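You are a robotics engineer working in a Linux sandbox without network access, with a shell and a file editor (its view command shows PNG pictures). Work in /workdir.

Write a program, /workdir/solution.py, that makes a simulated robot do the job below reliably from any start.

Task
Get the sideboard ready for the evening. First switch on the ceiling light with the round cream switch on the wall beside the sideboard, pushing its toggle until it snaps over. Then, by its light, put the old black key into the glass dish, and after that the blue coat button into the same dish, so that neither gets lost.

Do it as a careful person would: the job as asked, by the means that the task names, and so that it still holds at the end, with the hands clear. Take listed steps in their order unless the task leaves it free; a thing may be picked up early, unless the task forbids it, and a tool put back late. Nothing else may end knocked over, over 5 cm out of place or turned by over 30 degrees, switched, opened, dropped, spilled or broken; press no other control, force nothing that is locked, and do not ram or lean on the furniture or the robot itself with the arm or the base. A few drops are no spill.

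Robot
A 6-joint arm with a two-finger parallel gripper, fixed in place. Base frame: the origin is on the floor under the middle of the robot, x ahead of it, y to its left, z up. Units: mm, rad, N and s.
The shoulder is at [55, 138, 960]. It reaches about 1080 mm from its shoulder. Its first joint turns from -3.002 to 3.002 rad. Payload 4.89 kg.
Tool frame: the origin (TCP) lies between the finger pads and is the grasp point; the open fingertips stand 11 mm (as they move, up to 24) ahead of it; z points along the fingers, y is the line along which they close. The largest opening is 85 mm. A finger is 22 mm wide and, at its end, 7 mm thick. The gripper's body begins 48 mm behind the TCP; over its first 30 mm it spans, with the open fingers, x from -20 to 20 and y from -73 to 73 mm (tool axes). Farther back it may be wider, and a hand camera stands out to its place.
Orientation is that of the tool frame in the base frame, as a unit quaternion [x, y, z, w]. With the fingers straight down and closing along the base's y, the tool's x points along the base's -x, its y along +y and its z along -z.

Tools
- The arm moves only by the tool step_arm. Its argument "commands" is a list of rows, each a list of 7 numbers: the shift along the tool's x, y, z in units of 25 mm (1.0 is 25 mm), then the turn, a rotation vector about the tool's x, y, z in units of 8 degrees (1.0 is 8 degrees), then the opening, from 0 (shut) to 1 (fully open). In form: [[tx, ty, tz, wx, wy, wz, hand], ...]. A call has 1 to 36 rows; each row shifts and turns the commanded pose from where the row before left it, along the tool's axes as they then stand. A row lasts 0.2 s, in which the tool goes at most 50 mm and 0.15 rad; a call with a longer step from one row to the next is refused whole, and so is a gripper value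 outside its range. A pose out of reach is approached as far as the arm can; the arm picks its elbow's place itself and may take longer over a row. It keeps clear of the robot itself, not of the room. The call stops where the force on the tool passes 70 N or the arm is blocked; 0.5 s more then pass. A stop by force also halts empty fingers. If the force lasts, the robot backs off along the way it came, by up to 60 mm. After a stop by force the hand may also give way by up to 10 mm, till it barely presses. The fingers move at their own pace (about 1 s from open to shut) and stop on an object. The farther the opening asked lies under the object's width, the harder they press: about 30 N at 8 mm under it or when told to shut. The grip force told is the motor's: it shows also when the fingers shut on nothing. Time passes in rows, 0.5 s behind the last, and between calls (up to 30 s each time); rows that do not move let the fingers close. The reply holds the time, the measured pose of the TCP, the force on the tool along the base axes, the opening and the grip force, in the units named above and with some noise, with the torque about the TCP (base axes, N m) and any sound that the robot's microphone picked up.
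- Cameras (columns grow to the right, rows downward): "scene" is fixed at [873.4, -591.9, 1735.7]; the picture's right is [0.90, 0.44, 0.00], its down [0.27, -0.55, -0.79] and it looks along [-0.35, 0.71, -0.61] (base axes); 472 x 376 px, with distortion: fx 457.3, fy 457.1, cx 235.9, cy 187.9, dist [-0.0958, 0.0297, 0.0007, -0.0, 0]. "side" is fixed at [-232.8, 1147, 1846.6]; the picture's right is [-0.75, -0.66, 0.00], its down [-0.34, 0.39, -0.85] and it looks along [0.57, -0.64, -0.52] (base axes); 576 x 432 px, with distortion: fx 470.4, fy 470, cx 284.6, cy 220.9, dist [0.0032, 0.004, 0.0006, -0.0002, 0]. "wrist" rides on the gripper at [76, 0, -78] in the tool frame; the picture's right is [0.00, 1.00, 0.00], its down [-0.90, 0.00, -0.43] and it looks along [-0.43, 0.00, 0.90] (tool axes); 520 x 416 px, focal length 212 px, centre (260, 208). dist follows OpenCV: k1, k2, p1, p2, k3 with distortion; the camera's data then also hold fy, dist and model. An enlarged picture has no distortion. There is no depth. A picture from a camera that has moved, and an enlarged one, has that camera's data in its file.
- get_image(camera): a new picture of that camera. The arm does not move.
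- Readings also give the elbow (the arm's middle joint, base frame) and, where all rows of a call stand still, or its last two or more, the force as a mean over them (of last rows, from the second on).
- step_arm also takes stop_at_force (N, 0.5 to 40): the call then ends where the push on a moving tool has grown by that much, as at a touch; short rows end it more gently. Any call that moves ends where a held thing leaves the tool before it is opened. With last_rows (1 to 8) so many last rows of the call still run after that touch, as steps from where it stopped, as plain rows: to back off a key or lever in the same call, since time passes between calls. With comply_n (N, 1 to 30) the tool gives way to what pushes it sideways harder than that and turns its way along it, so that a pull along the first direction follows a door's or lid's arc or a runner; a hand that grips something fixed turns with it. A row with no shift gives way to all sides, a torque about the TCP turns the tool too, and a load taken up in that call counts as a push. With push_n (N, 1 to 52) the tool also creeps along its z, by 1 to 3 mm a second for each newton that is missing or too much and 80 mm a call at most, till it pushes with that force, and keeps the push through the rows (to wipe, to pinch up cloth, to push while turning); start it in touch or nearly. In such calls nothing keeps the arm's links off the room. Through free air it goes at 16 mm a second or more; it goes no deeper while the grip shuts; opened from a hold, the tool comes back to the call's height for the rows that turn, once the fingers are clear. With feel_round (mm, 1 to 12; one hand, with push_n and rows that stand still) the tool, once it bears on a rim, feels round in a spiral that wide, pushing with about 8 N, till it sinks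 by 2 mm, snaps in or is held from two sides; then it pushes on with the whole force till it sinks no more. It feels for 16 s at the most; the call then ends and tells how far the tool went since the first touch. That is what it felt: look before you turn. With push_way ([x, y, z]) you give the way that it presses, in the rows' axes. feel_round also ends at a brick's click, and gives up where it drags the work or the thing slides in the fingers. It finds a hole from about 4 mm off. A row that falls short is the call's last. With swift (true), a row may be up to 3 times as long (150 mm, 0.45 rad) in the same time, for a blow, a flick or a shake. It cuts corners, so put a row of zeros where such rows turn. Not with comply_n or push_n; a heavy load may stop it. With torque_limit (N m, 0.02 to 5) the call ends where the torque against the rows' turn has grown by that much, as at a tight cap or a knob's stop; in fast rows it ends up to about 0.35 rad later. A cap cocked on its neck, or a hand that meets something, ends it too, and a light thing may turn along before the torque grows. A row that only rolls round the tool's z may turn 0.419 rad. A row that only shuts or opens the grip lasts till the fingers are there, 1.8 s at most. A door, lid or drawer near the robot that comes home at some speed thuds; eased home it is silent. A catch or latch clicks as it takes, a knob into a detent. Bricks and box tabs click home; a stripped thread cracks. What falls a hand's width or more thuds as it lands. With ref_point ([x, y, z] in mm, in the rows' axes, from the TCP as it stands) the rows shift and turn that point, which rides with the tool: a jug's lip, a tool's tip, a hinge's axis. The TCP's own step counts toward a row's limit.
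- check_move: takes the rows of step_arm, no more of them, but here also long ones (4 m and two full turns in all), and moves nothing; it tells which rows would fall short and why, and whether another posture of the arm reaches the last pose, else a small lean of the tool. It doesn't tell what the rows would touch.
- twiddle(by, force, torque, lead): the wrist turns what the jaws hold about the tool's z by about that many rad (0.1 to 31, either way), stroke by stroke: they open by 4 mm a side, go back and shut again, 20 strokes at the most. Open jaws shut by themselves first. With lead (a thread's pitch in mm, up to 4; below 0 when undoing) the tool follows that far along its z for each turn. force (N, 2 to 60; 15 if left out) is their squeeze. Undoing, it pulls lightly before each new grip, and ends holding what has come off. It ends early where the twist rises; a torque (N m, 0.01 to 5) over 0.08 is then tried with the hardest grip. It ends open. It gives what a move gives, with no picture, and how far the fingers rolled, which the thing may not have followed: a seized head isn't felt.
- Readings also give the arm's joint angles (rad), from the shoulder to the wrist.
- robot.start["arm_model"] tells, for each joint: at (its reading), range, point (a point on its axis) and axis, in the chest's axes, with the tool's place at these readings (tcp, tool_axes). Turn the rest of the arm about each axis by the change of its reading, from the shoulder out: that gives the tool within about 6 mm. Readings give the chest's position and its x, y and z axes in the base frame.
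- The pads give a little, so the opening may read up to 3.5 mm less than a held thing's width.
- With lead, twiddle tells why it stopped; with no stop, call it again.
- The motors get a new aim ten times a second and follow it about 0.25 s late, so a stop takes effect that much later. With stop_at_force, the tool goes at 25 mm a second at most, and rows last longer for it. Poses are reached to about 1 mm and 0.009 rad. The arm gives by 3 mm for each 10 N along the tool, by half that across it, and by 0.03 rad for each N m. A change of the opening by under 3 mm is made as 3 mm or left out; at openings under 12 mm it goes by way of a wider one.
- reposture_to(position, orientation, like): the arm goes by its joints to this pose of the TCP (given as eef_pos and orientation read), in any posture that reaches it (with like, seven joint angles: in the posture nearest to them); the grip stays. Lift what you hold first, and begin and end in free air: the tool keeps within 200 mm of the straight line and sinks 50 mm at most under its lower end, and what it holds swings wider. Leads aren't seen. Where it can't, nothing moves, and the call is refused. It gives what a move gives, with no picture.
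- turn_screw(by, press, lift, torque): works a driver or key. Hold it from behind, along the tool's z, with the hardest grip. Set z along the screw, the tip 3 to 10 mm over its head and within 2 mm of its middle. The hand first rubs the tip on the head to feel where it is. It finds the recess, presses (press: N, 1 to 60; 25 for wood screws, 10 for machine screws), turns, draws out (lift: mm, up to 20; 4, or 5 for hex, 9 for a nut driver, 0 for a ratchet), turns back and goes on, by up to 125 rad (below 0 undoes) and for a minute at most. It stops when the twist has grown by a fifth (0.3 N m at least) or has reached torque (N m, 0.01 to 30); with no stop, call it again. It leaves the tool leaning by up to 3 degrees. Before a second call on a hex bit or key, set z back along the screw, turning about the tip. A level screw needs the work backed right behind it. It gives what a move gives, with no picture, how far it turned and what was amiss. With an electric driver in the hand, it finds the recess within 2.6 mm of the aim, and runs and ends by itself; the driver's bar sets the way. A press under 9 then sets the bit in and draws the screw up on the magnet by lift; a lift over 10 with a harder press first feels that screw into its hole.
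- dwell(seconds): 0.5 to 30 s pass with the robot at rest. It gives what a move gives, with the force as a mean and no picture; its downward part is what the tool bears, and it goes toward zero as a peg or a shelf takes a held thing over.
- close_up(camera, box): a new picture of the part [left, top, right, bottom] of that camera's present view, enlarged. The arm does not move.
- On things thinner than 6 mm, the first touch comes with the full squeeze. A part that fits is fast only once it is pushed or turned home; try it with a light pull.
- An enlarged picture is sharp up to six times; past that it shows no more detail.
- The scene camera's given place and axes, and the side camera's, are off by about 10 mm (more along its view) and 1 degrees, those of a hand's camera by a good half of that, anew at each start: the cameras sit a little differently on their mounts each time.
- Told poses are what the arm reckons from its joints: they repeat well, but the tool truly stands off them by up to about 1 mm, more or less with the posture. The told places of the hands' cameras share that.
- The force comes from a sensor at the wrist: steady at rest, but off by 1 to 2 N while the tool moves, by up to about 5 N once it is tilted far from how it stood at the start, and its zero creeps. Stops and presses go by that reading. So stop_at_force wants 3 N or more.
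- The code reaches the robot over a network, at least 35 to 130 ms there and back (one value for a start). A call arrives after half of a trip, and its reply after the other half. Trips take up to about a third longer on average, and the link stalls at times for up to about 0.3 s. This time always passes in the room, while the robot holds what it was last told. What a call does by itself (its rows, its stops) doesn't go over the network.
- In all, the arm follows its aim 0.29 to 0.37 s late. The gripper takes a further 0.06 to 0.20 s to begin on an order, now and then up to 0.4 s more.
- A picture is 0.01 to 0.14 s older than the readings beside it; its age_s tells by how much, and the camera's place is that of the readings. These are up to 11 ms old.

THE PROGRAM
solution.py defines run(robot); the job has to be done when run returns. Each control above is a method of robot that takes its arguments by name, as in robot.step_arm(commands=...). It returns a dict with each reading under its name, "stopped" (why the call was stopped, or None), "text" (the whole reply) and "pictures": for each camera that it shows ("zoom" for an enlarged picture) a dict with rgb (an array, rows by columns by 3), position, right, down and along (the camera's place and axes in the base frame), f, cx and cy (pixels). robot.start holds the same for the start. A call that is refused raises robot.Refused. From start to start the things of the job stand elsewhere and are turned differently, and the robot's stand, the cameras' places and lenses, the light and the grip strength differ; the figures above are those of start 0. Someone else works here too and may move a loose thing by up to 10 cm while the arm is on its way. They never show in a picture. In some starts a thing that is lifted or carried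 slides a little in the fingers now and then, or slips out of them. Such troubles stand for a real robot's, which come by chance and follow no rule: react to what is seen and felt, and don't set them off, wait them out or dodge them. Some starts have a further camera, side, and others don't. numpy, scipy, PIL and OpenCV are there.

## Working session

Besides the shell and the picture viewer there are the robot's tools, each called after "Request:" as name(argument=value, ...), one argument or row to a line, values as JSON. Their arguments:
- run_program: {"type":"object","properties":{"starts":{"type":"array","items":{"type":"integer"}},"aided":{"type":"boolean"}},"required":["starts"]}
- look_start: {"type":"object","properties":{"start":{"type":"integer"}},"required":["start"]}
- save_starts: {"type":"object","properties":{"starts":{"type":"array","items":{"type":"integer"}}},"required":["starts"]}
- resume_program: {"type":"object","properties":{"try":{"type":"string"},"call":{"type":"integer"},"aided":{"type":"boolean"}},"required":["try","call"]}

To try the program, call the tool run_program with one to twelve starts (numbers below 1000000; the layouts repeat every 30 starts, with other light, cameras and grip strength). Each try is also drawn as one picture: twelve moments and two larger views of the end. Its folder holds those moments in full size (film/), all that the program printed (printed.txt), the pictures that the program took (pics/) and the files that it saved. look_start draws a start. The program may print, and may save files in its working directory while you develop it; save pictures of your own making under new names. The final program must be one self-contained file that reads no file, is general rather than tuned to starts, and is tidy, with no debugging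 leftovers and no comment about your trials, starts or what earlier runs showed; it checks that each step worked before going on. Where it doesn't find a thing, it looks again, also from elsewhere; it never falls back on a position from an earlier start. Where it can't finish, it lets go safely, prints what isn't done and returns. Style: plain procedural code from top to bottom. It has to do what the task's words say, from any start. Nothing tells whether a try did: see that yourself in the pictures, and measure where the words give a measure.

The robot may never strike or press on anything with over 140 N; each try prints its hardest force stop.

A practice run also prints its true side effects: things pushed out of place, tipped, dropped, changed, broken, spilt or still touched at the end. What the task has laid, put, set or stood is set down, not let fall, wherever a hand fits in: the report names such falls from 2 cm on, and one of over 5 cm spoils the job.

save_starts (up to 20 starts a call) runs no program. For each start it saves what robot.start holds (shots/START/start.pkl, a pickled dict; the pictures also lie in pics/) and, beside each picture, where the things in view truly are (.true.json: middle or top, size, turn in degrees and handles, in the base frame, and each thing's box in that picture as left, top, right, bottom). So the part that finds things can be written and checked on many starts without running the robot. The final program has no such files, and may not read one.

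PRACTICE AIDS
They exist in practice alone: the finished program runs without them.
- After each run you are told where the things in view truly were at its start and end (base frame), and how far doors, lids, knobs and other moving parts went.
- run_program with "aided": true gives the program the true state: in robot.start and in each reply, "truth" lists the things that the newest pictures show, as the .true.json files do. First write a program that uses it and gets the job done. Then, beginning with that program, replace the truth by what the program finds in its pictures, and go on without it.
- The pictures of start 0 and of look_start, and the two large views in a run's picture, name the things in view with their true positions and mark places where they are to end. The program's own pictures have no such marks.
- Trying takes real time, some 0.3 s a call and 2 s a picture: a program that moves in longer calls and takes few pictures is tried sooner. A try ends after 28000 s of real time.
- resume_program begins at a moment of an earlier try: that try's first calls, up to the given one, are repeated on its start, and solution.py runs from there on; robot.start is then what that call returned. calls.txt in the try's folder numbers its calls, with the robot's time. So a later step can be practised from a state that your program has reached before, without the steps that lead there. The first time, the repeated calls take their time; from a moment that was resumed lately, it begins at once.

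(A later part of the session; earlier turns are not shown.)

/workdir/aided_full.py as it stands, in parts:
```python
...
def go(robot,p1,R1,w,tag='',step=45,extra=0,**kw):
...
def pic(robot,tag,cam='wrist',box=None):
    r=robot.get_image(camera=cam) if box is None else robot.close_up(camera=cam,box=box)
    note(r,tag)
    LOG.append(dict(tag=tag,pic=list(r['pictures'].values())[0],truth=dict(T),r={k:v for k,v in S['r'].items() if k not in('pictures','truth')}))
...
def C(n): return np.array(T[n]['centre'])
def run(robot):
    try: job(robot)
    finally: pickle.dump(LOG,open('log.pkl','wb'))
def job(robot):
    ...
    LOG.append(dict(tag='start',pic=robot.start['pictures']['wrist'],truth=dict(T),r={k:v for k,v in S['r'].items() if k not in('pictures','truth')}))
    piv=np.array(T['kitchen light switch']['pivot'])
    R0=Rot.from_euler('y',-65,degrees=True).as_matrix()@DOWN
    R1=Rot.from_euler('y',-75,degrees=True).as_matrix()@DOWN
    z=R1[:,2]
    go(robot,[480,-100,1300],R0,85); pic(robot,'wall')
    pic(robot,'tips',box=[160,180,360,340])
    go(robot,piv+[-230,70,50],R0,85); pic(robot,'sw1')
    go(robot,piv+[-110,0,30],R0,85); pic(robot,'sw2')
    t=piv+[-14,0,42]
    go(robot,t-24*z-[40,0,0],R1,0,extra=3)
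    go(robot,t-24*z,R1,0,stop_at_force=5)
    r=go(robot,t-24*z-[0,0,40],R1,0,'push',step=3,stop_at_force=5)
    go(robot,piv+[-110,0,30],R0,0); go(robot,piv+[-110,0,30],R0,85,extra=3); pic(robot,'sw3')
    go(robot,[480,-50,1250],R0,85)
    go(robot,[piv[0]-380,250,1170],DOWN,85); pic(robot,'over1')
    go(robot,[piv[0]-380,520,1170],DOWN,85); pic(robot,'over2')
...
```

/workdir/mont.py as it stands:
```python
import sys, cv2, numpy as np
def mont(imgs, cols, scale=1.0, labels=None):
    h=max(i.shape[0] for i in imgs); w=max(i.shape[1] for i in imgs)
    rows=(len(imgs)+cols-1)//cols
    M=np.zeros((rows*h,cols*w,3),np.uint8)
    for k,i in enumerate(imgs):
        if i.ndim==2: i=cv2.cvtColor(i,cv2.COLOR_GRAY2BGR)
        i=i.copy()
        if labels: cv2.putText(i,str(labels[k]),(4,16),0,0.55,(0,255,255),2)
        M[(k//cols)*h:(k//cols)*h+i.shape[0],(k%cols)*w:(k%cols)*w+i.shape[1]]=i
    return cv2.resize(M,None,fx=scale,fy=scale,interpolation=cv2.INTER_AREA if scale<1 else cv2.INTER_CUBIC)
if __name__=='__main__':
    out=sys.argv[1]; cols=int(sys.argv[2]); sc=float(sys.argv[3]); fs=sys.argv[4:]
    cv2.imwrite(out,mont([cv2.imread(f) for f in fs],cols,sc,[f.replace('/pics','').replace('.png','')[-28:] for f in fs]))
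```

View /workdir/v/a.png

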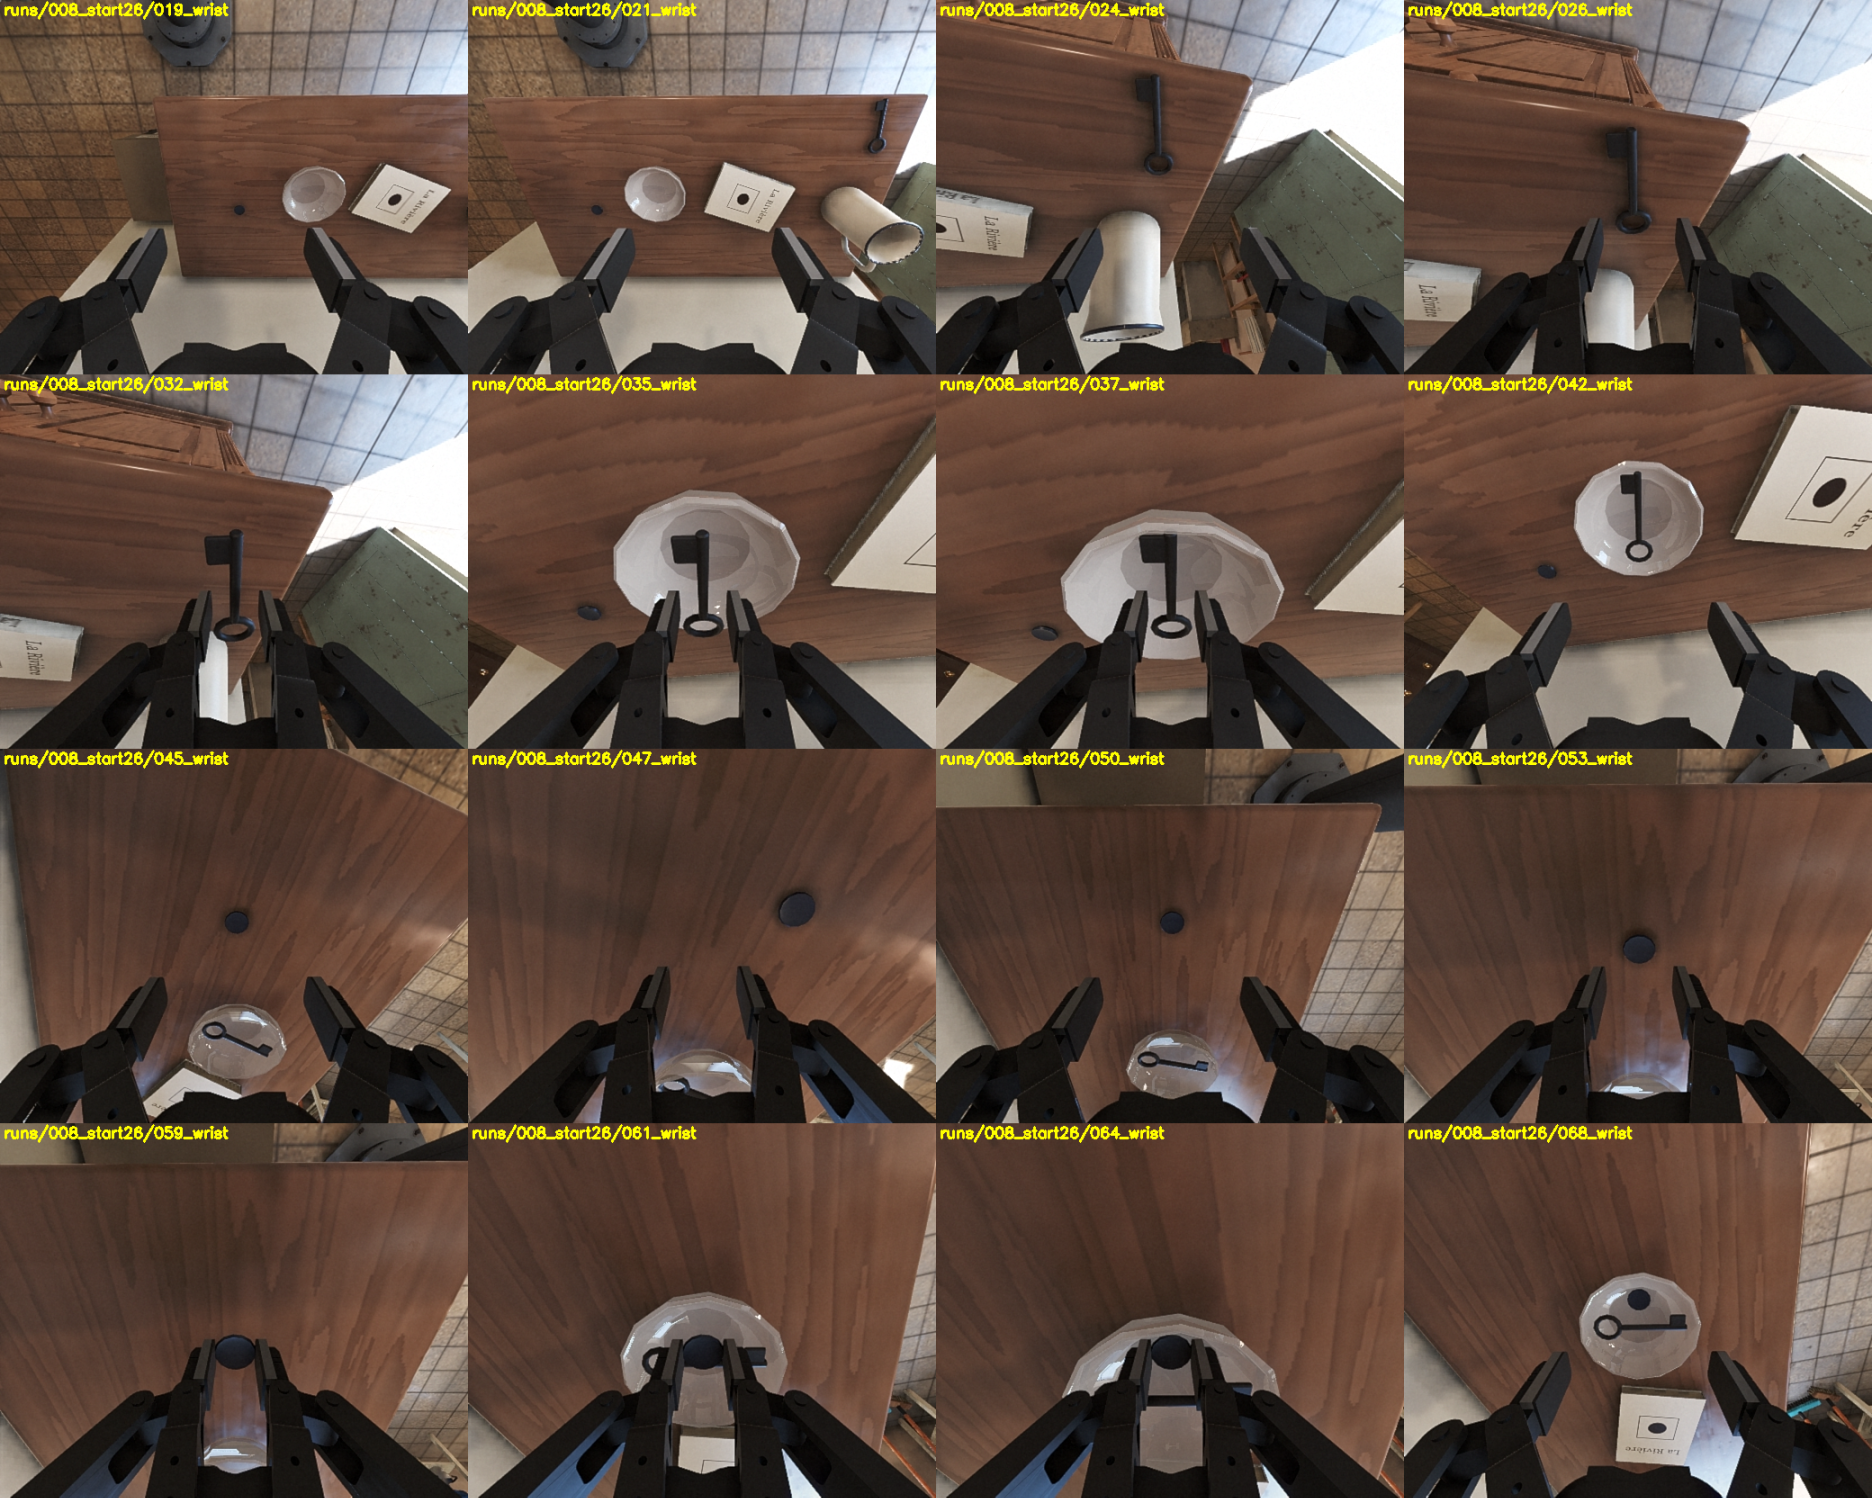

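```bash
cd /workdir; python3 - <<'E'
s=open('aided_full.py').read()
s=s.replace("def run(robot):\n","def run(robot):\n    import sys; sys.stdout=open('log.txt','w',buffering=1)\n")
s=s.replace("go(robot,piv+[-110,0,30],R0,85); pic(robot,'sw2')","go(robot,piv+[-110,0,30],R0,85); pic(robot,'sw2'); pic(robot,'sw2z',box=[160,150,360,310])")
open('aided_full.py','w').write(s); open('solution.py','w').write(s)
E
```

```text
(no output)
```

Request:
run_program(
  starts=[1,3,4,5,7,8,11,14,16,18,22,28],
  aided=true,
)

```text
start 1: the program ran to its end; ended at 69 s after 53 calls; force stops 0; side effects: none; picture: runs/009_start1/film.png
truly, at the start (base frame, mm): kitchen light switch middle [834.0, -150.0, 1257.0], turned to 0.0 degrees (shut 0.0, open 48.0); old key middle [472.0, 739.0, 854.0], turned -134.0 degrees; glass dish middle [542.0, 313.0, 870.0], turned -61.0 degrees; coat button middle [545.0, 183.0, 852.0], turned -66.0 degrees; Graines drawer middle [770.0, 205.0, 1341.0], slid to 0.0 (shut 0.0, open 107.0)
truly, at the end (base frame, mm): kitchen light switch middle [834.0, -150.0, 1243.0], turned to 48.0 degrees (shut 0.0, open 48.0); old key middle [542.0, 312.0, 877.0], turned -159.0 degrees; glass dish middle [541.0, 312.0, 870.0], turned -63.0 degrees; coat button middle [550.0, 291.0, 857.0], turned -52.0 degrees; right sideboard drawer middle [579.0, 282.0, 721.0], slid to 0.0 (shut 0.0, open 274.0); book middle [646.0, 530.0, 858.0], turned -20.0 degrees; Bouchons drawer middle [770.0, 355.0, 1341.0], slid to 0.0 (shut 0.0, open 107.0); Graines drawer middle [770.0, 205.0, 1341.0], slid to 0.0 (shut 0.0, open 107.0)
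truly, parts that move: kitchen light switch turns from 0 (shut) to 48 (open) degrees: 0 at the start, 0 to 48 on the way, 48 at the end; Graines drawer slides from 0 (shut) to 107 (open) mm: 0 at the start, 0 to 0 on the way, 0 at the end; Bouchons drawer slides from 0 (shut) to 107 (open) mm: 0 at the start, 0 to 0 on the way, 0 at the end; Timbres drawer slides from 0 (shut) to 107 (open) mm: 0 at the start, 0 to 0 on the way, 0 at the end; Boutons drawer slides from 0 (shut) to 107 (open) mm: 0 at the start, 0 to 0 on the way, 0 at the end; left sideboard drawer slides from 0 (shut) to 274 (open) mm: 0 at the start, 0 to 0 on the way, 0 at the end; right sideboard drawer slides from 0 (shut) to 274 (open) mm: 0 at the start, 0 to 0 on the way, 0 at the end

start 3: the program ran to its end; ended at 79 s after 66 calls; force stops 0; side effects: none; picture: runs/009_start3/film.png
truly, at the start (base frame, mm): kitchen light switch middle [834.0, -100.0, 1257.0], turned to 0.0 degrees (shut 0.0, open 48.0); old key middle [412.0, 859.0, 854.0], turned 111.0 degrees; glass dish middle [603.0, 425.0, 870.0], turned -5.0 degrees; coat button middle [603.0, 246.0, 852.0], turned -121.0 degrees; Graines drawer middle [770.0, 255.0, 1341.0], slid to 0.0 (shut 0.0, open 107.0)
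truly, at the end (base frame, mm): kitchen light switch middle [834.0, -100.0, 1243.0], turned to 48.0 degrees (shut 0.0, open 48.0); old key middle [603.0, 424.0, 877.0], turned 77.0 degrees; glass dish middle [604.0, 424.0, 870.0], turned -7.0 degrees; coat button middle [631.0, 421.0, 857.0], turned -46.0 degrees; book middle [605.0, 620.0, 858.0], turned -20.0 degrees; right sideboard drawer middle [578.0, 332.0, 721.0], slid to 0.0 (shut 0.0, open 274.0); Bouchons drawer middle [770.0, 405.0, 1341.0], slid to 0.0 (shut 0.0, open 107.0); left sideboard drawer middle [578.0, 708.0, 721.0], slid to 0.0 (shut 0.0, open 274.0); Timbres drawer middle [770.0, 555.0, 1341.0], slid to 0.0 (shut 0.0, open 107.0); Graines drawer middle [770.0, 255.0, 1341.0], slid to 0.0 (shut 0.0, open 107.0); enamel jug middle [650.0, 850.0, 920.0], turned -180.0 degrees
truly, parts that move: kitchen light switch turns from 0 (shut) to 48 (open) degrees: 0 at the start, 0 to 48 on the way, 48 at the end; Graines drawer slides from 0 (shut) to 107 (open) mm: 0 at the start, 0 to 0 on the way, 0 at the end; Bouchons drawer slides from 0 (shut) to 107 (open) mm: 0 at the start, 0 to 0 on the way, 0 at the end; Timbres drawer slides from 0 (shut) to 107 (open) mm: 0 at the start, 0 to 0 on the way, 0 at the end; Boutons drawer slides from 0 (shut) to 107 (open) mm: 0 at the start, 0 to 0 on the way, 0 at the end; left sideboard drawer slides from 0 (shut) to 274 (open) mm: 0 at the start, 0 to 0 on the way, 0 at the end; right sideboard drawer slides from 0 (shut) to 274 (open) mm: 0 at the start, 0 to 0 on the way, 0 at the end

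start 4: the program ran to its end; ended at 73 s after 62 calls; force stops 0; side effects: none; picture: runs/009_start4/film.png
truly, at the start (base frame, mm): kitchen light switch middle [834.0, -200.0, 1257.0], turned to 0.0 degrees (shut 0.0, open 48.0); old key middle [498.0, 700.0, 854.0], turned -16.0 degrees; glass dish middle [530.0, 244.0, 870.0], turned 81.0 degrees; coat button middle [603.0, 120.0, 852.0], turned 59.0 degrees; Graines drawer middle [770.0, 155.0, 1341.0], slid to 0.0 (shut 0.0, open 107.0); clay pot middle [790.0, 180.0, 1457.0], turned -90.0 degrees
truly, at the end (base frame, mm): kitchen light switch middle [834.0, -200.0, 1243.0], turned to 48.0 degrees (shut 0.0, open 48.0); old key middle [531.0, 245.0, 877.0], turned -42.0 degrees; glass dish middle [529.0, 244.0, 870.0], turned 80.0 degrees; coat button middle [510.0, 225.0, 857.0], turned -13.0 degrees; right sideboard drawer middle [579.0, 232.0, 721.0], slid to 0.0 (shut 0.0, open 274.0); book middle [667.0, 480.0, 858.0], turned -20.0 degrees; Graines drawer middle [770.0, 155.0, 1341.0], slid to 0.0 (shut 0.0, open 107.0); Bouchons drawer middle [770.0, 305.0, 1341.0], slid to 0.0 (shut 0.0, open 107.0)
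truly, parts that move: kitchen light switch turns from 0 (shut) to 48 (open) degrees: 0 at the start, 0 to 48 on the way, 48 at the end; Graines drawer slides from 0 (shut) to 107 (open) mm: 0 at the start, 0 to 0 on the way, 0 at the end; Bouchons drawer slides from 0 (shut) to 107 (open) mm: 0 at the start, 0 to 0 on the way, 0 at the end; Timbres drawer slides from 0 (shut) to 107 (open) mm: 0 at the start, 0 to 0 on the way, 0 at the end; Boutons drawer slides from 0 (shut) to 107 (open) mm: 0 at the start, 0 to 0 on the way, 0 at the end; left sideboard drawer slides from 0 (shut) to 274 (open) mm: 0 at the start, 0 to 0 on the way, 0 at the end; right sideboard drawer slides from 0 (shut) to 274 (open) mm: 0 at the start, 0 to 0 on the way, 0 at the end

start 5: the program ran to its end; ended at 65 s after 53 calls; force stops 0; side effects: none; picture: runs/009_start5/film.png
truly, at the start (base frame, mm): kitchen light switch middle [834.0, -200.0, 1257.0], turned to 0.0 degrees (shut 0.0, open 48.0); old key middle [430.0, 674.0, 854.0], turned -35.0 degrees; glass dish middle [600.0, 284.0, 870.0], turned -110.0 degrees; coat button middle [589.0, 131.0, 852.0], turned 42.0 degrees
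truly, at the end (base frame, mm): kitchen light switch middle [834.0, -200.0, 1243.0], turned to 48.0 degrees (shut 0.0, open 48.0); old key middle [599.0, 284.0, 877.0], turned -58.0 degrees; glass dish middle [599.0, 284.0, 870.0], turned -110.0 degrees; coat button middle [579.0, 267.0, 857.0], turned -15.0 degrees; book middle [605.0, 496.0, 858.0], turned -20.0 degrees
truly, parts that move: kitchen light switch turns from 0 (shut) to 48 (open) degrees: 0 at the start, 0 to 48 on the way, 48 at the end; Graines drawer slides from 0 (shut) to 107 (open) mm: 0 at the start, 0 to 0 on the way, 0 at the end

start 7: the program ran to its end; ended at 99 s after 84 calls; force stops 0; side effects: none; picture: runs/009_start7/film.png
truly, at the start (base frame, mm): kitchen light switch middle [784.0, -150.0, 1257.0], turned to 0.0 degrees (shut 0.0, open 48.0); old key middle [384.0, 791.0, 854.0], turned -45.0 degrees; glass dish middle [521.0, 371.0, 870.0], turned 11.0 degrees; coat button middle [534.0, 220.0, 852.0], turned -14.0 degrees
truly, at the end (base frame, mm): kitchen light switch middle [784.0, -150.0, 1243.0], turned to 48.0 degrees (shut 0.0, open 48.0); old key middle [520.0, 370.0, 877.0], turned -67.0 degrees; glass dish middle [520.0, 370.0, 870.0], turned 12.0 degrees; coat button middle [495.0, 363.0, 857.0], turned -94.0 degrees; book middle [555.0, 570.0, 858.0], turned -20.0 degrees; Bouchons drawer middle [720.0, 355.0, 1341.0], slid to 0.0 (shut 0.0, open 107.0); Graines drawer middle [720.0, 205.0, 1341.0], slid to 0.0 (shut 0.0, open 107.0)
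truly, parts that move: kitchen light switch turns from 0 (shut) to 48 (open) degrees: 0 at the start, 0 to 48 on the way, 48 at the end; Graines drawer slides from 0 (shut) to 107 (open) mm: 0 at the start, 0 to 0 on the way, 0 at the end; Bouchons drawer slides from 0 (shut) to 107 (open) mm: 0 at the start, 0 to 0 on the way, 0 at the end; Boutons drawer slides from 0 (shut) to 107 (open) mm: 0 at the start, 0 to 0 on the way, 0 at the end

start 8: the program ran to its end; ended at 65 s after 53 calls; force stops 0; side effects: none; picture: runs/009_start8/film.png
truly, at the start (base frame, mm): kitchen light switch middle [784.0, -150.0, 1257.0], turned to 0.0 degrees (shut 0.0, open 48.0); old key middle [434.0, 679.0, 854.0], turned -82.0 degrees; glass dish middle [586.0, 305.0, 870.0], turned 99.0 degrees; coat button middle [525.0, 196.0, 852.0], turned -64.0 degrees; Graines drawer middle [720.0, 205.0, 1341.0], slid to 0.0 (shut 0.0, open 107.0); clay pot middle [740.0, 230.0, 1457.0], turned -90.0 degrees; Bouchons drawer middle [720.0, 355.0, 1341.0], slid to 0.0 (shut 0.0, open 107.0)
truly, at the end (base frame, mm): kitchen light switch middle [784.0, -150.0, 1243.0], turned to 48.0 degrees (shut 0.0, open 48.0); old key middle [586.0, 305.0, 877.0], turned -105.0 degrees; glass dish middle [586.0, 305.0, 870.0], turned 98.0 degrees; coat button middle [560.0, 314.0, 857.0], turned -137.0 degrees; book middle [613.0, 530.0, 858.0], turned -20.0 degrees; right sideboard drawer middle [529.0, 282.0, 721.0], slid to 0.0 (shut 0.0, open 274.0); Bouchons drawer middle [720.0, 355.0, 1341.0], slid to 0.0 (shut 0.0, open 107.0); Graines drawer middle [720.0, 205.0, 1341.0], slid to 0.0 (shut 0.0, open 107.0); Timbres drawer middle [720.0, 505.0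, 1341.0], slid to 0.0 (shut 0.0, open 107.0); left sideboard drawer middle [529.0, 658.0, 721.0], slid to 0.0 (shut 0.0, open 274.0)
truly, parts that move: kitchen light switch turns from 0 (shut) to 48 (open) degrees: 0 at the start, 0 to 48 on the way, 48 at the end; Graines drawer slides from 0 (shut) to 107 (open) mm: 0 at the start, 0 to 0 on the way, 0 at the end; Bouchons drawer slides from 0 (shut) to 107 (open) mm: 0 at the start, 0 to 0 on the way, 0 at the end; Timbres drawer slides from 0 (shut) to 107 (open) mm: 0 at the start, 0 to 0 on the way, 0 at the end; Boutons drawer slides from 0 (shut) to 107 (open) mm: 0 at the start, 0 to 0 on the way, 0 at the end; left sideboard drawer slides from 0 (shut) to 274 (open) mm: 0 at the start, 0 to 0 on the way, 0 at the end; right sideboard drawer slides from 0 (shut) to 274 (open) mm: 0 at the start, 0 to 0 on the way, 0 at the end

start 11: the program ran to its end; ended at 68 s after 58 calls; force stops 0; side effects: none; picture: runs/009_start11/film.png
truly, at the start (base frame, mm): kitchen light switch middle [884.0, -150.0, 1257.0], turned to 0.0 degrees (shut 0.0, open 48.0); old key middle [494.0, 827.0, 854.0], turned -164.0 degrees; glass dish middle [579.0, 376.0, 870.0], turned -103.0 degrees; coat button middle [581.0, 219.0, 852.0], turned -46.0 degrees
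truly, at the end (base frame, mm): kitchen light switch middle [884.0, -150.0, 1243.0], turned to 48.0 degrees (shut 0.0, open 48.0); old key middle [579.0, 375.0, 876.0], turned 166.0 degrees; glass dish middle [579.0, 376.0, 870.0], turned -102.0 degrees; coat button middle [575.0, 349.0, 857.0], turned -64.0 degrees; right sideboard drawer middle [629.0, 282.0, 721.0], slid to 0.0 (shut 0.0, open 274.0); book middle [655.0, 580.0, 858.0], turned -20.0 degrees; left sideboard drawer middle [628.0, 658.0, 721.0], slid to 0.0 (shut 0.0, open 274.0); Bouchons drawer middle [820.0, 355.0, 1341.0], slid to 0.0 (shut 0.0, open 107.0)
truly, parts that move: kitchen light switch turns from 0 (shut) to 48 (open) degrees: 0 at the start, 0 to 48 on the way, 48 at the end; Graines drawer slides from 0 (shut) to 107 (open) mm: 0 at the start, 0 to 0 on the way, 0 at the end; Bouchons drawer slides from 0 (shut) to 107 (open) mm: 0 at the start, 0 to 0 on the way, 0 at the end; Timbres drawer slides from 0 (shut) to 107 (open) mm: 0 at the start, 0 to 0 on the way, 0 at the end; Boutons drawer slides from 0 (shut) to 107 (open) mm: 0 at the start, 0 to 0 on the way, 0 at the end; left sideboard drawer slides from 0 (shut) to 274 (open) mm: 0 at the start, 0 to 0 on the way, 0 at the end; right sideboard drawer slides from 0 (shut) to 274 (open) mm: 0 at the start, 0 to 0 on the way, 0 at the end

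start 14: the program ran to its end; ended at 68 s after 54 calls; force stops 0; side effects: none; picture: runs/009_start14/film.png
truly, at the start (base frame, mm): kitchen light switch middle [884.0, -150.0, 1257.0], turned to 0.0 degrees (shut 0.0, open 48.0); old key middle [487.0, 722.0, 854.0], turned -125.0 degrees; glass dish middle [638.0, 326.0, 870.0], turned -114.0 degrees; coat button middle [669.0, 195.0, 852.0], turned 78.0 degrees
truly, at the end (base frame, mm): kitchen light switch middle [884.0, -150.0, 1243.0], turned to 48.0 degrees (shut 0.0, open 48.0); old key middle [631.0, 359.0, 895.0], turned -153.0 degrees; glass dish middle [638.0, 326.0, 870.0], turned -114.0 degrees; coat button middle [645.0, 331.0, 857.0], turned 91.0 degrees; book middle [688.0, 530.0, 858.0], turned -20.0 degrees; Graines drawer middle [820.0, 205.0, 1341.0], slid to 0.0 (shut 0.0, open 107.0)
truly, parts that move: kitchen light switch turns from 0 (shut) to 48 (open) degrees: 0 at the start, 0 to 48 on the way, 48 at the end; Graines drawer slides from 0 (shut) to 107 (open) mm: 0 at the start, 0 to 0 on the way, 0 at the end

start 16: the program ran to its end; ended at 71 s after 58 calls; force stops 0; side effects: none; picture: runs/009_start16/film.png
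truly, at the start (base frame, mm): kitchen light switch middle [834.0, -100.0, 1257.0], turned to 0.0 degrees (shut 0.0, open 48.0); old key middle [488.0, 836.0, 854.0], turned -139.0 degrees; glass dish middle [532.0, 390.0, 870.0], turned -176.0 degrees; coat button middle [633.0, 216.0, 852.0], turned -115.0 degrees
truly, at the end (base frame, mm): kitchen light switch middle [834.0, -100.0, 1243.0], turned to 48.0 degrees (shut 0.0, open 48.0); old key middle [534.0, 391.0, 877.0], turned -164.0 degrees; glass dish middle [533.0, 391.0, 870.0], turned -178.0 degrees; coat button middle [525.0, 415.0, 857.0], turned -152.0 degrees; book middle [650.0, 580.0, 858.0], turned -20.0 degrees; right sideboard drawer middle [579.0, 332.0, 721.0], slid to 0.0 (shut 0.0, open 274.0); left sideboard drawer middle [579.0, 708.0, 721.0], slid to 0.0 (shut 0.0, open 274.0); Bouchons drawer middle [770.0, 405.0, 1341.0], slid to 0.0 (shut 0.0, open 107.0); enamel jug middle [650.0, 850.0, 920.0], turned 180.0 degrees
truly, parts that move: kitchen light switch turns from 0 (shut) to 48 (open) degrees: 0 at the start, 0 to 48 on the way, 48 at the end; Graines drawer slides from 0 (shut) to 107 (open) mm: 0 at the start, 0 to 0 on the way, 0 at the end; Bouchons drawer slides from 0 (shut) to 107 (open) mm: 0 at the start, 0 to 0 on the way, 0 at the end; Timbres drawer slides from 0 (shut) to 107 (open) mm: 0 at the start, 0 to 0 on the way, 0 at the end; Boutons drawer slides from 0 (shut) to 107 (open) mm: 0 at the start, 0 to 0 on the way, 0 at the end; left sideboard drawer slides from 0 (shut) to 274 (open) mm: 0 at the start, 0 to 0 on the way, 0 at the end; right sideboard drawer slides from 0 (shut) to 274 (open) mm: 0 at the start, 0 to 0 on the way, 0 at the end

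start 18: the program ran to its end; ended at 68 s after 53 calls; force stops 0; side effects: none; picture: runs/009_start18/film.png
truly, at the start (base frame, mm): kitchen light switch middle [834.0, -150.0, 1257.0], turned to 0.0 degrees (shut 0.0, open 48.0); old key middle [494.0, 797.0, 854.0], turned 137.0 degrees; glass dish middle [586.0, 371.0, 870.0], turned 156.0 degrees; coat button middle [638.0, 184.0, 852.0], turned -86.0 degrees
truly, at the end (base frame, mm): kitchen light switch middle [834.0, -150.0, 1243.0], turned to 48.0 degrees (shut 0.0, open 48.0); old key middle [586.0, 371.0, 877.0], turned 114.0 degrees; glass dish middle [585.0, 371.0, 870.0], turned 155.0 degrees; coat button middle [561.0, 360.0, 857.0], turned -170.0 degrees; book middle [605.0, 570.0, 858.0], turned -20.0 degrees; right sideboard drawer middle [579.0, 282.0, 721.0], slid to 0.0 (shut 0.0, open 274.0); left sideboard drawer middle [579.0, 658.0, 721.0], slid to 0.0 (shut 0.0, open 274.0); Bouchons drawer middle [770.0, 355.0, 1341.0], slid to 0.0 (shut 0.0, open 107.0); Timbres drawer middle [770.0, 505.0, 1341.0], slid to 0.0 (shut 0.0, open 107.0); Graines drawer middle [770.0, 205.0, 1341.0], slid to 0.0 (shut 0.0, open 107.0)
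truly, parts that move: kitchen light switch turns from 0 (shut) to 48 (open) degrees: 0 at the start, 0 to 48 on the way, 48 at the end; Graines drawer slides from 0 (shut) to 107 (open) mm: 0 at the start, 0 to 0 on the way, 0 at the end; Bouchons drawer slides from 0 (shut) to 107 (open) mm: 0 at the start, 0 to 0 on the way, 0 at the end; Timbres drawer slides from 0 (shut) to 107 (open) mm: 0 at the start, 0 to 0 on the way, 0 at the end; Boutons drawer slides from 0 (shut) to 107 (open) mm: 0 at the start, 0 to 0 on the way, 0 at the end; left sideboard drawer slides from 0 (shut) to 274 (open) mm: 0 at the start, 0 to 0 on the way, 0 at the end; right sideboard drawer slides from 0 (shut) to 274 (open) mm: 0 at the start, 0 to 0 on the way, 0 at the end

start 22: the program ran to its end; ended at 64 s after 53 calls; force stops 0; side effects: none; picture: runs/009_start22/film.png
truly, at the start (base frame, mm): kitchen light switch middle [884.0, -150.0, 1257.0], turned to 0.0 degrees (shut 0.0, open 48.0); old key middle [500.0, 783.0, 854.0], turned -111.0 degrees; glass dish middle [670.0, 374.0, 870.0], turned -76.0 degrees; coat button middle [672.0, 174.0, 852.0], turned 10.0 degrees
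truly, at the end (base frame, mm): kitchen light switch middle [884.0, -150.0, 1243.0], turned to 48.0 degrees (shut 0.0, open 48.0); old key middle [671.0, 375.0, 877.0], turned -135.0 degrees; glass dish middle [670.0, 376.0, 870.0], turned -77.0 degrees; coat button middle [653.0, 397.0, 857.0], turned 55.0 degrees; book middle [655.0, 572.0, 858.0], turned -20.0 degrees; Bouchons drawer middle [820.0, 355.0, 1341.0], slid to 0.0 (shut 0.0, open 107.0); Timbres drawer middle [820.0, 505.0, 1341.0], slid to 0.0 (shut 0.0, open 107.0); enamel jug middle [700.0, 800.0, 920.0], turned -180.0 degrees; Graines drawer middle [820.0, 205.0, 1341.0], slid to 0.0 (shut 0.0, open 107.0)
truly, parts that move: kitchen light switch turns from 0 (shut) to 48 (open) degrees: 0 at the start, 0 to 48 on the way, 48 at the end; Graines drawer slides from 0 (shut) to 107 (open) mm: 0 at the start, 0 to 0 on the way, 0 at the end; Bouchons drawer slides from 0 (shut) to 107 (open) mm: 0 at the start, 0 to 0 on the way, 0 at the end; Timbres drawer slides from 0 (shut) to 107 (open) mm: 0 at the start, 0 to 0 on the way, 0 at the end; Boutons drawer slides from 0 (shut) to 107 (open) mm: 0 at the start, 0 to 0 on the way, 0 at the end

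start 28: the program ran to its end; ended at 66 s after 53 calls; force stops 0; side effects: none; picture: runs/009_start28/film.png
truly, at the start (base frame, mm): kitchen light switch middle [784.0, -200.0, 1257.0], turned to 0.0 degrees (shut 0.0, open 48.0); old key middle [383.0, 644.0, 854.0], turned 133.0 degrees; glass dish middle [528.0, 263.0, 870.0], turned 25.0 degrees; coat button middle [479.0, 123.0, 852.0], turned 45.0 degrees; Bouchons drawer middle [720.0, 305.0, 1341.0], slid to 0.0 (shut 0.0, open 107.0); Graines drawer middle [720.0, 155.0, 1341.0], slid to 0.0 (shut 0.0, open 107.0)
truly, at the end (base frame, mm): kitchen light switch middle [784.0, -200.0, 1243.0], turned to 48.0 degrees (shut 0.0, open 48.0); old key middle [528.0, 263.0, 877.0], turned 109.0 degrees; glass dish middle [527.0, 264.0, 870.0], turned 23.0 degrees; coat button middle [501.0, 256.0, 857.0], turned -6.0 degrees; book middle [615.0, 480.0, 858.0], turned -20.0 degrees; Bouchons drawer middle [720.0, 305.0, 1341.0], slid to 0.0 (shut 0.0, open 107.0); Graines drawer middle [720.0, 155.0, 1341.0], slid to 0.0 (shut 0.0, open 107.0)
truly, parts that move: kitchen light switch turns from 0 (shut) to 48 (open) degrees: 0 at the start, 0 to 48 on the way, 48 at the end; Bouchons drawer slides from 0 (shut) to 107 (open) mm: 0 at the start, 0 to 0 on the way, 0 at the end; Graines drawer slides from 0 (shut) to 107 (open) mm: 0 at the start, 0 to 0 on the way, 0 at the end; Timbres drawer slides from 0 (shut) to 107 (open) mm: 0 at the start, 0 to 0 on the way, 0 at the end; Boutons drawer slides from 0 (shut) to 107 (open) mm: 0 at the start, 0 to 0 on the way, 0 at the end
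```

```bash
cd /workdir; for n in 3 4 7 11 14 16; do echo "== $n"; grep -v -e '^up' -e '^touch' -e '^lean' runs/009_start$n/log.txt | sed -n '12,$p' | grep -e 'old key' -e 'coat button' -e 'glass dish' -e left -e jug -e book -e '^lift' -e '^carry' -e '^lower'| sed 's/ err \[[^]]*\] [0-9.]*//; s/F \[[^]]*\]//; s/the force on the tool chang*/FORCE/; s/\.0\b//g' | cut -c1-120 | head -24; done
```

```text
== 3
lift 35.9 [412.8 855.7 925.9]   w 31.8 44.9 
     old key [412, 859, 905] yaw 111 tilt 0 [901, 910] in tool [ 0.3  0.3 21.2]
carry 38 [481.2 698.8 927.1] row 7: the held thing left the too  w 0 24 
     old key [461, 751, 854] yaw 101 tilt 0 [850, 859] in tool [-41.2   9.9  81.7]
lift 48 [461.3 750.5 923.6]   w 31.8 45.1 
     old key [461, 750, 904] yaw 101 tilt 1 [899, 910] in tool [ 0.3  0.4 19.6]
carry 51.9 [602.4 425.2 925.4]   w 31.8 45 
     old key [602, 425, 902] yaw 78 tilt 0 [897, 907] in tool [ 0.3  0.4 23.4]
lower 54.4 [602.8 425.4 900.5] row 9: FORCE  w 31.8 45.6 
     old key [603, 425, 877] yaw 78 tilt 0 [872, 882] in tool [ 0.4 -0.2 23.5]
     coat button [603, 246, 853] yaw -121 tilt 1 [850, 855] in tool [-0.3 -0.1 20.5]
lift 68.7 [602.5 245.4 925.4]   w 27.3 44.7 
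     coat button [603, 246, 904] yaw -121 tilt 1 [902, 907] in tool [-0.7 -0.5 21.4]
carry 71.5 [634.4 419.2 927.2]   w 27.3 44.9 
     coat button [634, 419, 906] yaw -43 tilt 1 [903, 909] in tool [-0.3  0.3 21.2]
lower 74.7 [634.1 418.1 887.1] row 12: FORCE  w 27.3 45.1 
     coat button [634, 418, 866] yaw -43 tilt 1 [863, 869] in tool [-0.1  0.2 21.1]
     old key [603, 424, 877] yaw 77 tilt 1 [872, 882] in tool [-31.6   0.9  10.4]
     coat button [631, 421, 857] yaw -46 tilt 0 [855, 860] in tool [-3.6 -1.9 30.4]
== 4
lift 32.7 [498.1 701.  923.9] row 4: the held thing left the too  w 0 2.8 
     old key [498, 705, 854] yaw -19 tilt 0 [850, 859] in tool [ 1.1  4.  69.9]
lift 41.9 [498.4 705.2 923.6]   w 31.9 43.7 
     old key [498, 706, 904] yaw -19 tilt 0 [900, 909] in tool [ 0.6  0.6 19.6]
carry 46.5 [531.9 243.9 924.9]   w 31.9 43.4 
     old key [532, 245, 903] yaw -42 tilt 0 [898, 908] in tool [ 0.7  0.9 21.9]
lower 48.9 [531.4 244.4 899.4] row 9: FORCE  w 31.9 44 
     old key [532, 245, 877] yaw -42 tilt 0 [872, 882] in tool [-0.1  0.8 22.4]
lift 61.9 [602.5 119.7 924.9]   w 27.5 43.9 
     coat button [603, 120, 904] yaw 59 tilt 0 [901, 906] in tool [ 0.   0.6 20.9]
carry 64.7 [510.6 220.9 927. ]   w 27.5 43.8 
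     coat button [513, 221, 906] yaw -14 tilt 0 [903, 908] in tool [ 1.6  1.8 21. ]
lower 68 [509.6 222.5 884.6] row 13: FORCE  w 27.5 43.9 
     old key [531, 245, 877] yaw -42 tilt 3 [871, 883] in tool [31.   0.8  7.8]
     coat button [512, 223, 864] yaw -14 tilt 0 [861, 866] in tool [ 1.9  1.5 20.6]
     coat button [510, 225, 857] yaw -13 tilt 0 [855, 860] in tool [ 2.1 -1.8 28.5]
== 7
     old key [418, 829, 854] yaw -43 tilt 0 [850, 859] in tool [ -2.9 -50.5  57.8]
lift 40.2 [418.3 828.6 926.2]   w 32.1 20.7 
     old key [419, 829, 906] yaw -43 tilt 0 [902, 911] in tool [ 1.  -0.1 20.2]
carry 42.3 [452.8 674.5 925.7] row 7: the held thing left the too  w 0 16.6 
     old key [443, 733, 854] yaw -46 tilt 0 [850, 859] in tool [-48.3 -27.7  74.5]
lift 52.6 [444.  732.5 923.1] row 4: the held thing left the too  w 14 1.4 
carry 56.5 [520.9 371.  927.1]   w 0 17.3 
lift 68.6 [441.8 733.  923.9]   w 32.1 20.3 
     old key [442, 733, 905] yaw -45 tilt 0 [900, 909] in tool [ 0.2 -0.2 18.9]
carry 72.4 [520.9 371.1 929. ]   w 32.1 20.8 
     old key [521, 371, 910] yaw -68 tilt 0 [905, 915] in tool [ 0.  0. 19.]
lower 75.3 [520.7 371.2 895.9] row 11: FORCE  w 32.1 20.9 
     old key [521, 371, 877] yaw -68 tilt 0 [872, 882] in tool [ 0.2 -0.1 18.9]
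lift 89 [532.7 220.6 924.6]   w 28.1 20.8 
     coat button [532, 221, 903] yaw -14 tilt 0 [901, 906] in tool [-0.4  0.6 21.6]
carry 91.8 [491.4 358.5 926.5]   w 27.5 20.7 
     coat button [491, 359, 906] yaw -98 tilt 1 [903, 908] in tool [ 0.3  0.6 20.5]
lower 95 [491.7 358.5 887.4] row 12: FORCE  w 27.5 20.6 
     coat button [491, 359, 867] yaw -98 tilt 0 [864, 869] in tool [ 0.4  0.8 20.4]
     coat button [495, 363, 857] yaw -94 tilt 0 [855, 860] in tool [-4.7  3.  30.8]
== 11
     old key [499, 776, 854] yaw -171 tilt 0 [850, 859] in tool [ 18.6 -51.8  52.9]
lift 36.3 [498.2 776.2 924. ]   w 32.1 24.3 
     old key [499, 776, 900] yaw -171 tilt 0 [896, 905] in tool [ 0.1 -0.3 24. ]
carry 40.4 [576.9 374.9 924.5]   w 32.1 23.9 
     old key [577, 375, 901] yaw 166 tilt 1 [896, 906] in tool [ 0.7 -0.1 23.5]
lower 42.8 [578.2 376.  900.2] row 9: FORCE  w 32.1 23.9 
     old key [579, 376, 877] yaw 166 tilt 0 [872, 881] in tool [ 0.   0.2 23.2]
lift 58.2 [581.2 219.  925.1]   w 27.6 24.1 
     coat button [581, 219, 904] yaw -46 tilt 0 [901, 906] in tool [ 0.1  0.2 21.1]
carry 60.1 [569.9 345.6 926.7]   w 27.6 24.1 
     coat button [570, 346, 905] yaw -60 tilt 0 [903, 908] in tool [-0.5  0.  21.7]
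lower 63.3 [571.6 345.2 887.4] row 13: FORCE  w 27.6 23.8 
     coat button [572, 345, 866] yaw -60 tilt 0 [863, 869] in tool [ 0.  -0.4 21.4]
     coat button [575, 349, 857] yaw -64 tilt 0 [855, 860] in tool [-4.5 -2.7 30.9]
     old key [579, 375, 876] yaw 166 tilt 1 [872, 881] in tool [-31.6   0.4 101.4]
== 14
     old key [559, 750, 854] yaw -131 tilt 0 [850, 859] in tool [-63.5 -43.6  56.3]
lift 40.3 [558.4 748.6 924.6]   w 32 34.9 
     old key [559, 750, 905] yaw -131 tilt 0 [900, 910] in tool [-0.2  0.4 19.7]
carry 44.8 [637.1 324.9 927.6] row 18: the held thing left the to  w 0 26 
     old key [631, 359, 895] yaw -153 tilt 0 [891, 900] in tool [-7.  33.4 33.2]
lift 56.9 [669.8 194.9 925.3]   w 27.5 34.8 
     coat button [670, 195, 904] yaw 77 tilt 0 [901, 906] in tool [-0.1 -0.1 21.3]
carry 59 [644.9 330.6 927.6]   w 27.5 34.5 
     coat button [645, 331, 906] yaw 91 tilt 0 [903, 909] in tool [-0.4 -0.2 21.6]
lower 62.7 [645.2 330.9 879.1] row 15: FORCE  w 27.5 35.1 
     coat button [645, 331, 858] yaw 91 tilt 1 [855, 860] in tool [-0.1  0.  21.1]
     coat button [645, 331, 857] yaw 91 tilt 0 [855, 860] in tool [-0.1  0.1 22.1]
== 16
lift 34.4 [485.5 833.5 924.9]   w 31.8 38 
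     old key [488, 836, 905] yaw -139 tilt 0 [901, 910] in tool [ 0.7  0.2 20.2]
carry 38.8 [529.  388.6 925.6]   w 31.8 37.7 
     old key [533, 390, 902] yaw -162 tilt 0 [898, 907] in tool [ 0.7  0.1 24. ]
lower 41.2 [529.  388.8 900.3] row 9: FORCE  w 31.8 37.5 
     old key [533, 390, 876] yaw -162 tilt 0 [872, 881] in tool [ 0.9 -0.1 24.6]
     coat button [658, 291, 852] yaw -119 tilt 0 [850, 855] in tool [51.7 59.  60.8]
lift 61.1 [657.5 291.3 924. ]   w 27.8 37.7 
     coat button [658, 292, 904] yaw -119 tilt 0 [901, 906] in tool [ 0.1  0.9 20. ]
carry 63.5 [523.1 420.1 927.7]   w 27.8 38.1 
     coat button [524, 422, 907] yaw -153 tilt 1 [905, 910] in tool [ 1.4  1.4 20.7]
lower 66.8 [523.5 420.7 886.3] row 13: FORCE  w 27.8 37.8 
     old key [533, 390, 876] yaw -162 tilt 2 [871, 882] in tool [-32.1  -0.4  10.3]
     coat button [524, 422, 866] yaw -153 tilt 1 [863, 869] in tool [ 1.1  0.9 20.3]
     coat button [525, 415, 857] yaw -152 tilt 0 [855, 860] in tool [-5.6 -0.4 29.5]
```

```bash
cd /workdir; cat > data.py <<'E'
import pickle, glob, numpy as np, cv2
from scipy.spatial.transform import Rotation as Rot
from mont import mont
np.set_printoptions(precision=2,suppress=True,linewidth=200)
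def logs(pat='runs/00[89]_start*/log.pkl'):
    out={}
    for f in sorted(glob.glob(pat)): out[f.split('/')[1]]=pickle.load(open(f,'rb'))
    return out
def get(L,tag): return [e for e in L if e['tag']==tag]
def bgr(e): return np.ascontiguousarray(e['pic']['rgb'][...,::-1])
E
python3 - <<'E'
from data import *
D=logs()
ims=[bgr(get(L,'sw2z')[0]) for k,L in D.items() if get(L,'sw2z')]
cv2.imwrite('v/a.png',mont(ims,4,0.8,[k for k,L in D.items() if get(L,'sw2z')]))
ims=[bgr(get(L,'over2')[0])[60:330] for k,L in D.items()][2:]
cv2.imwrite('v/b.png',mont(ims,3,1,list(D)[2:]))
E
```

```text
(no output)
```

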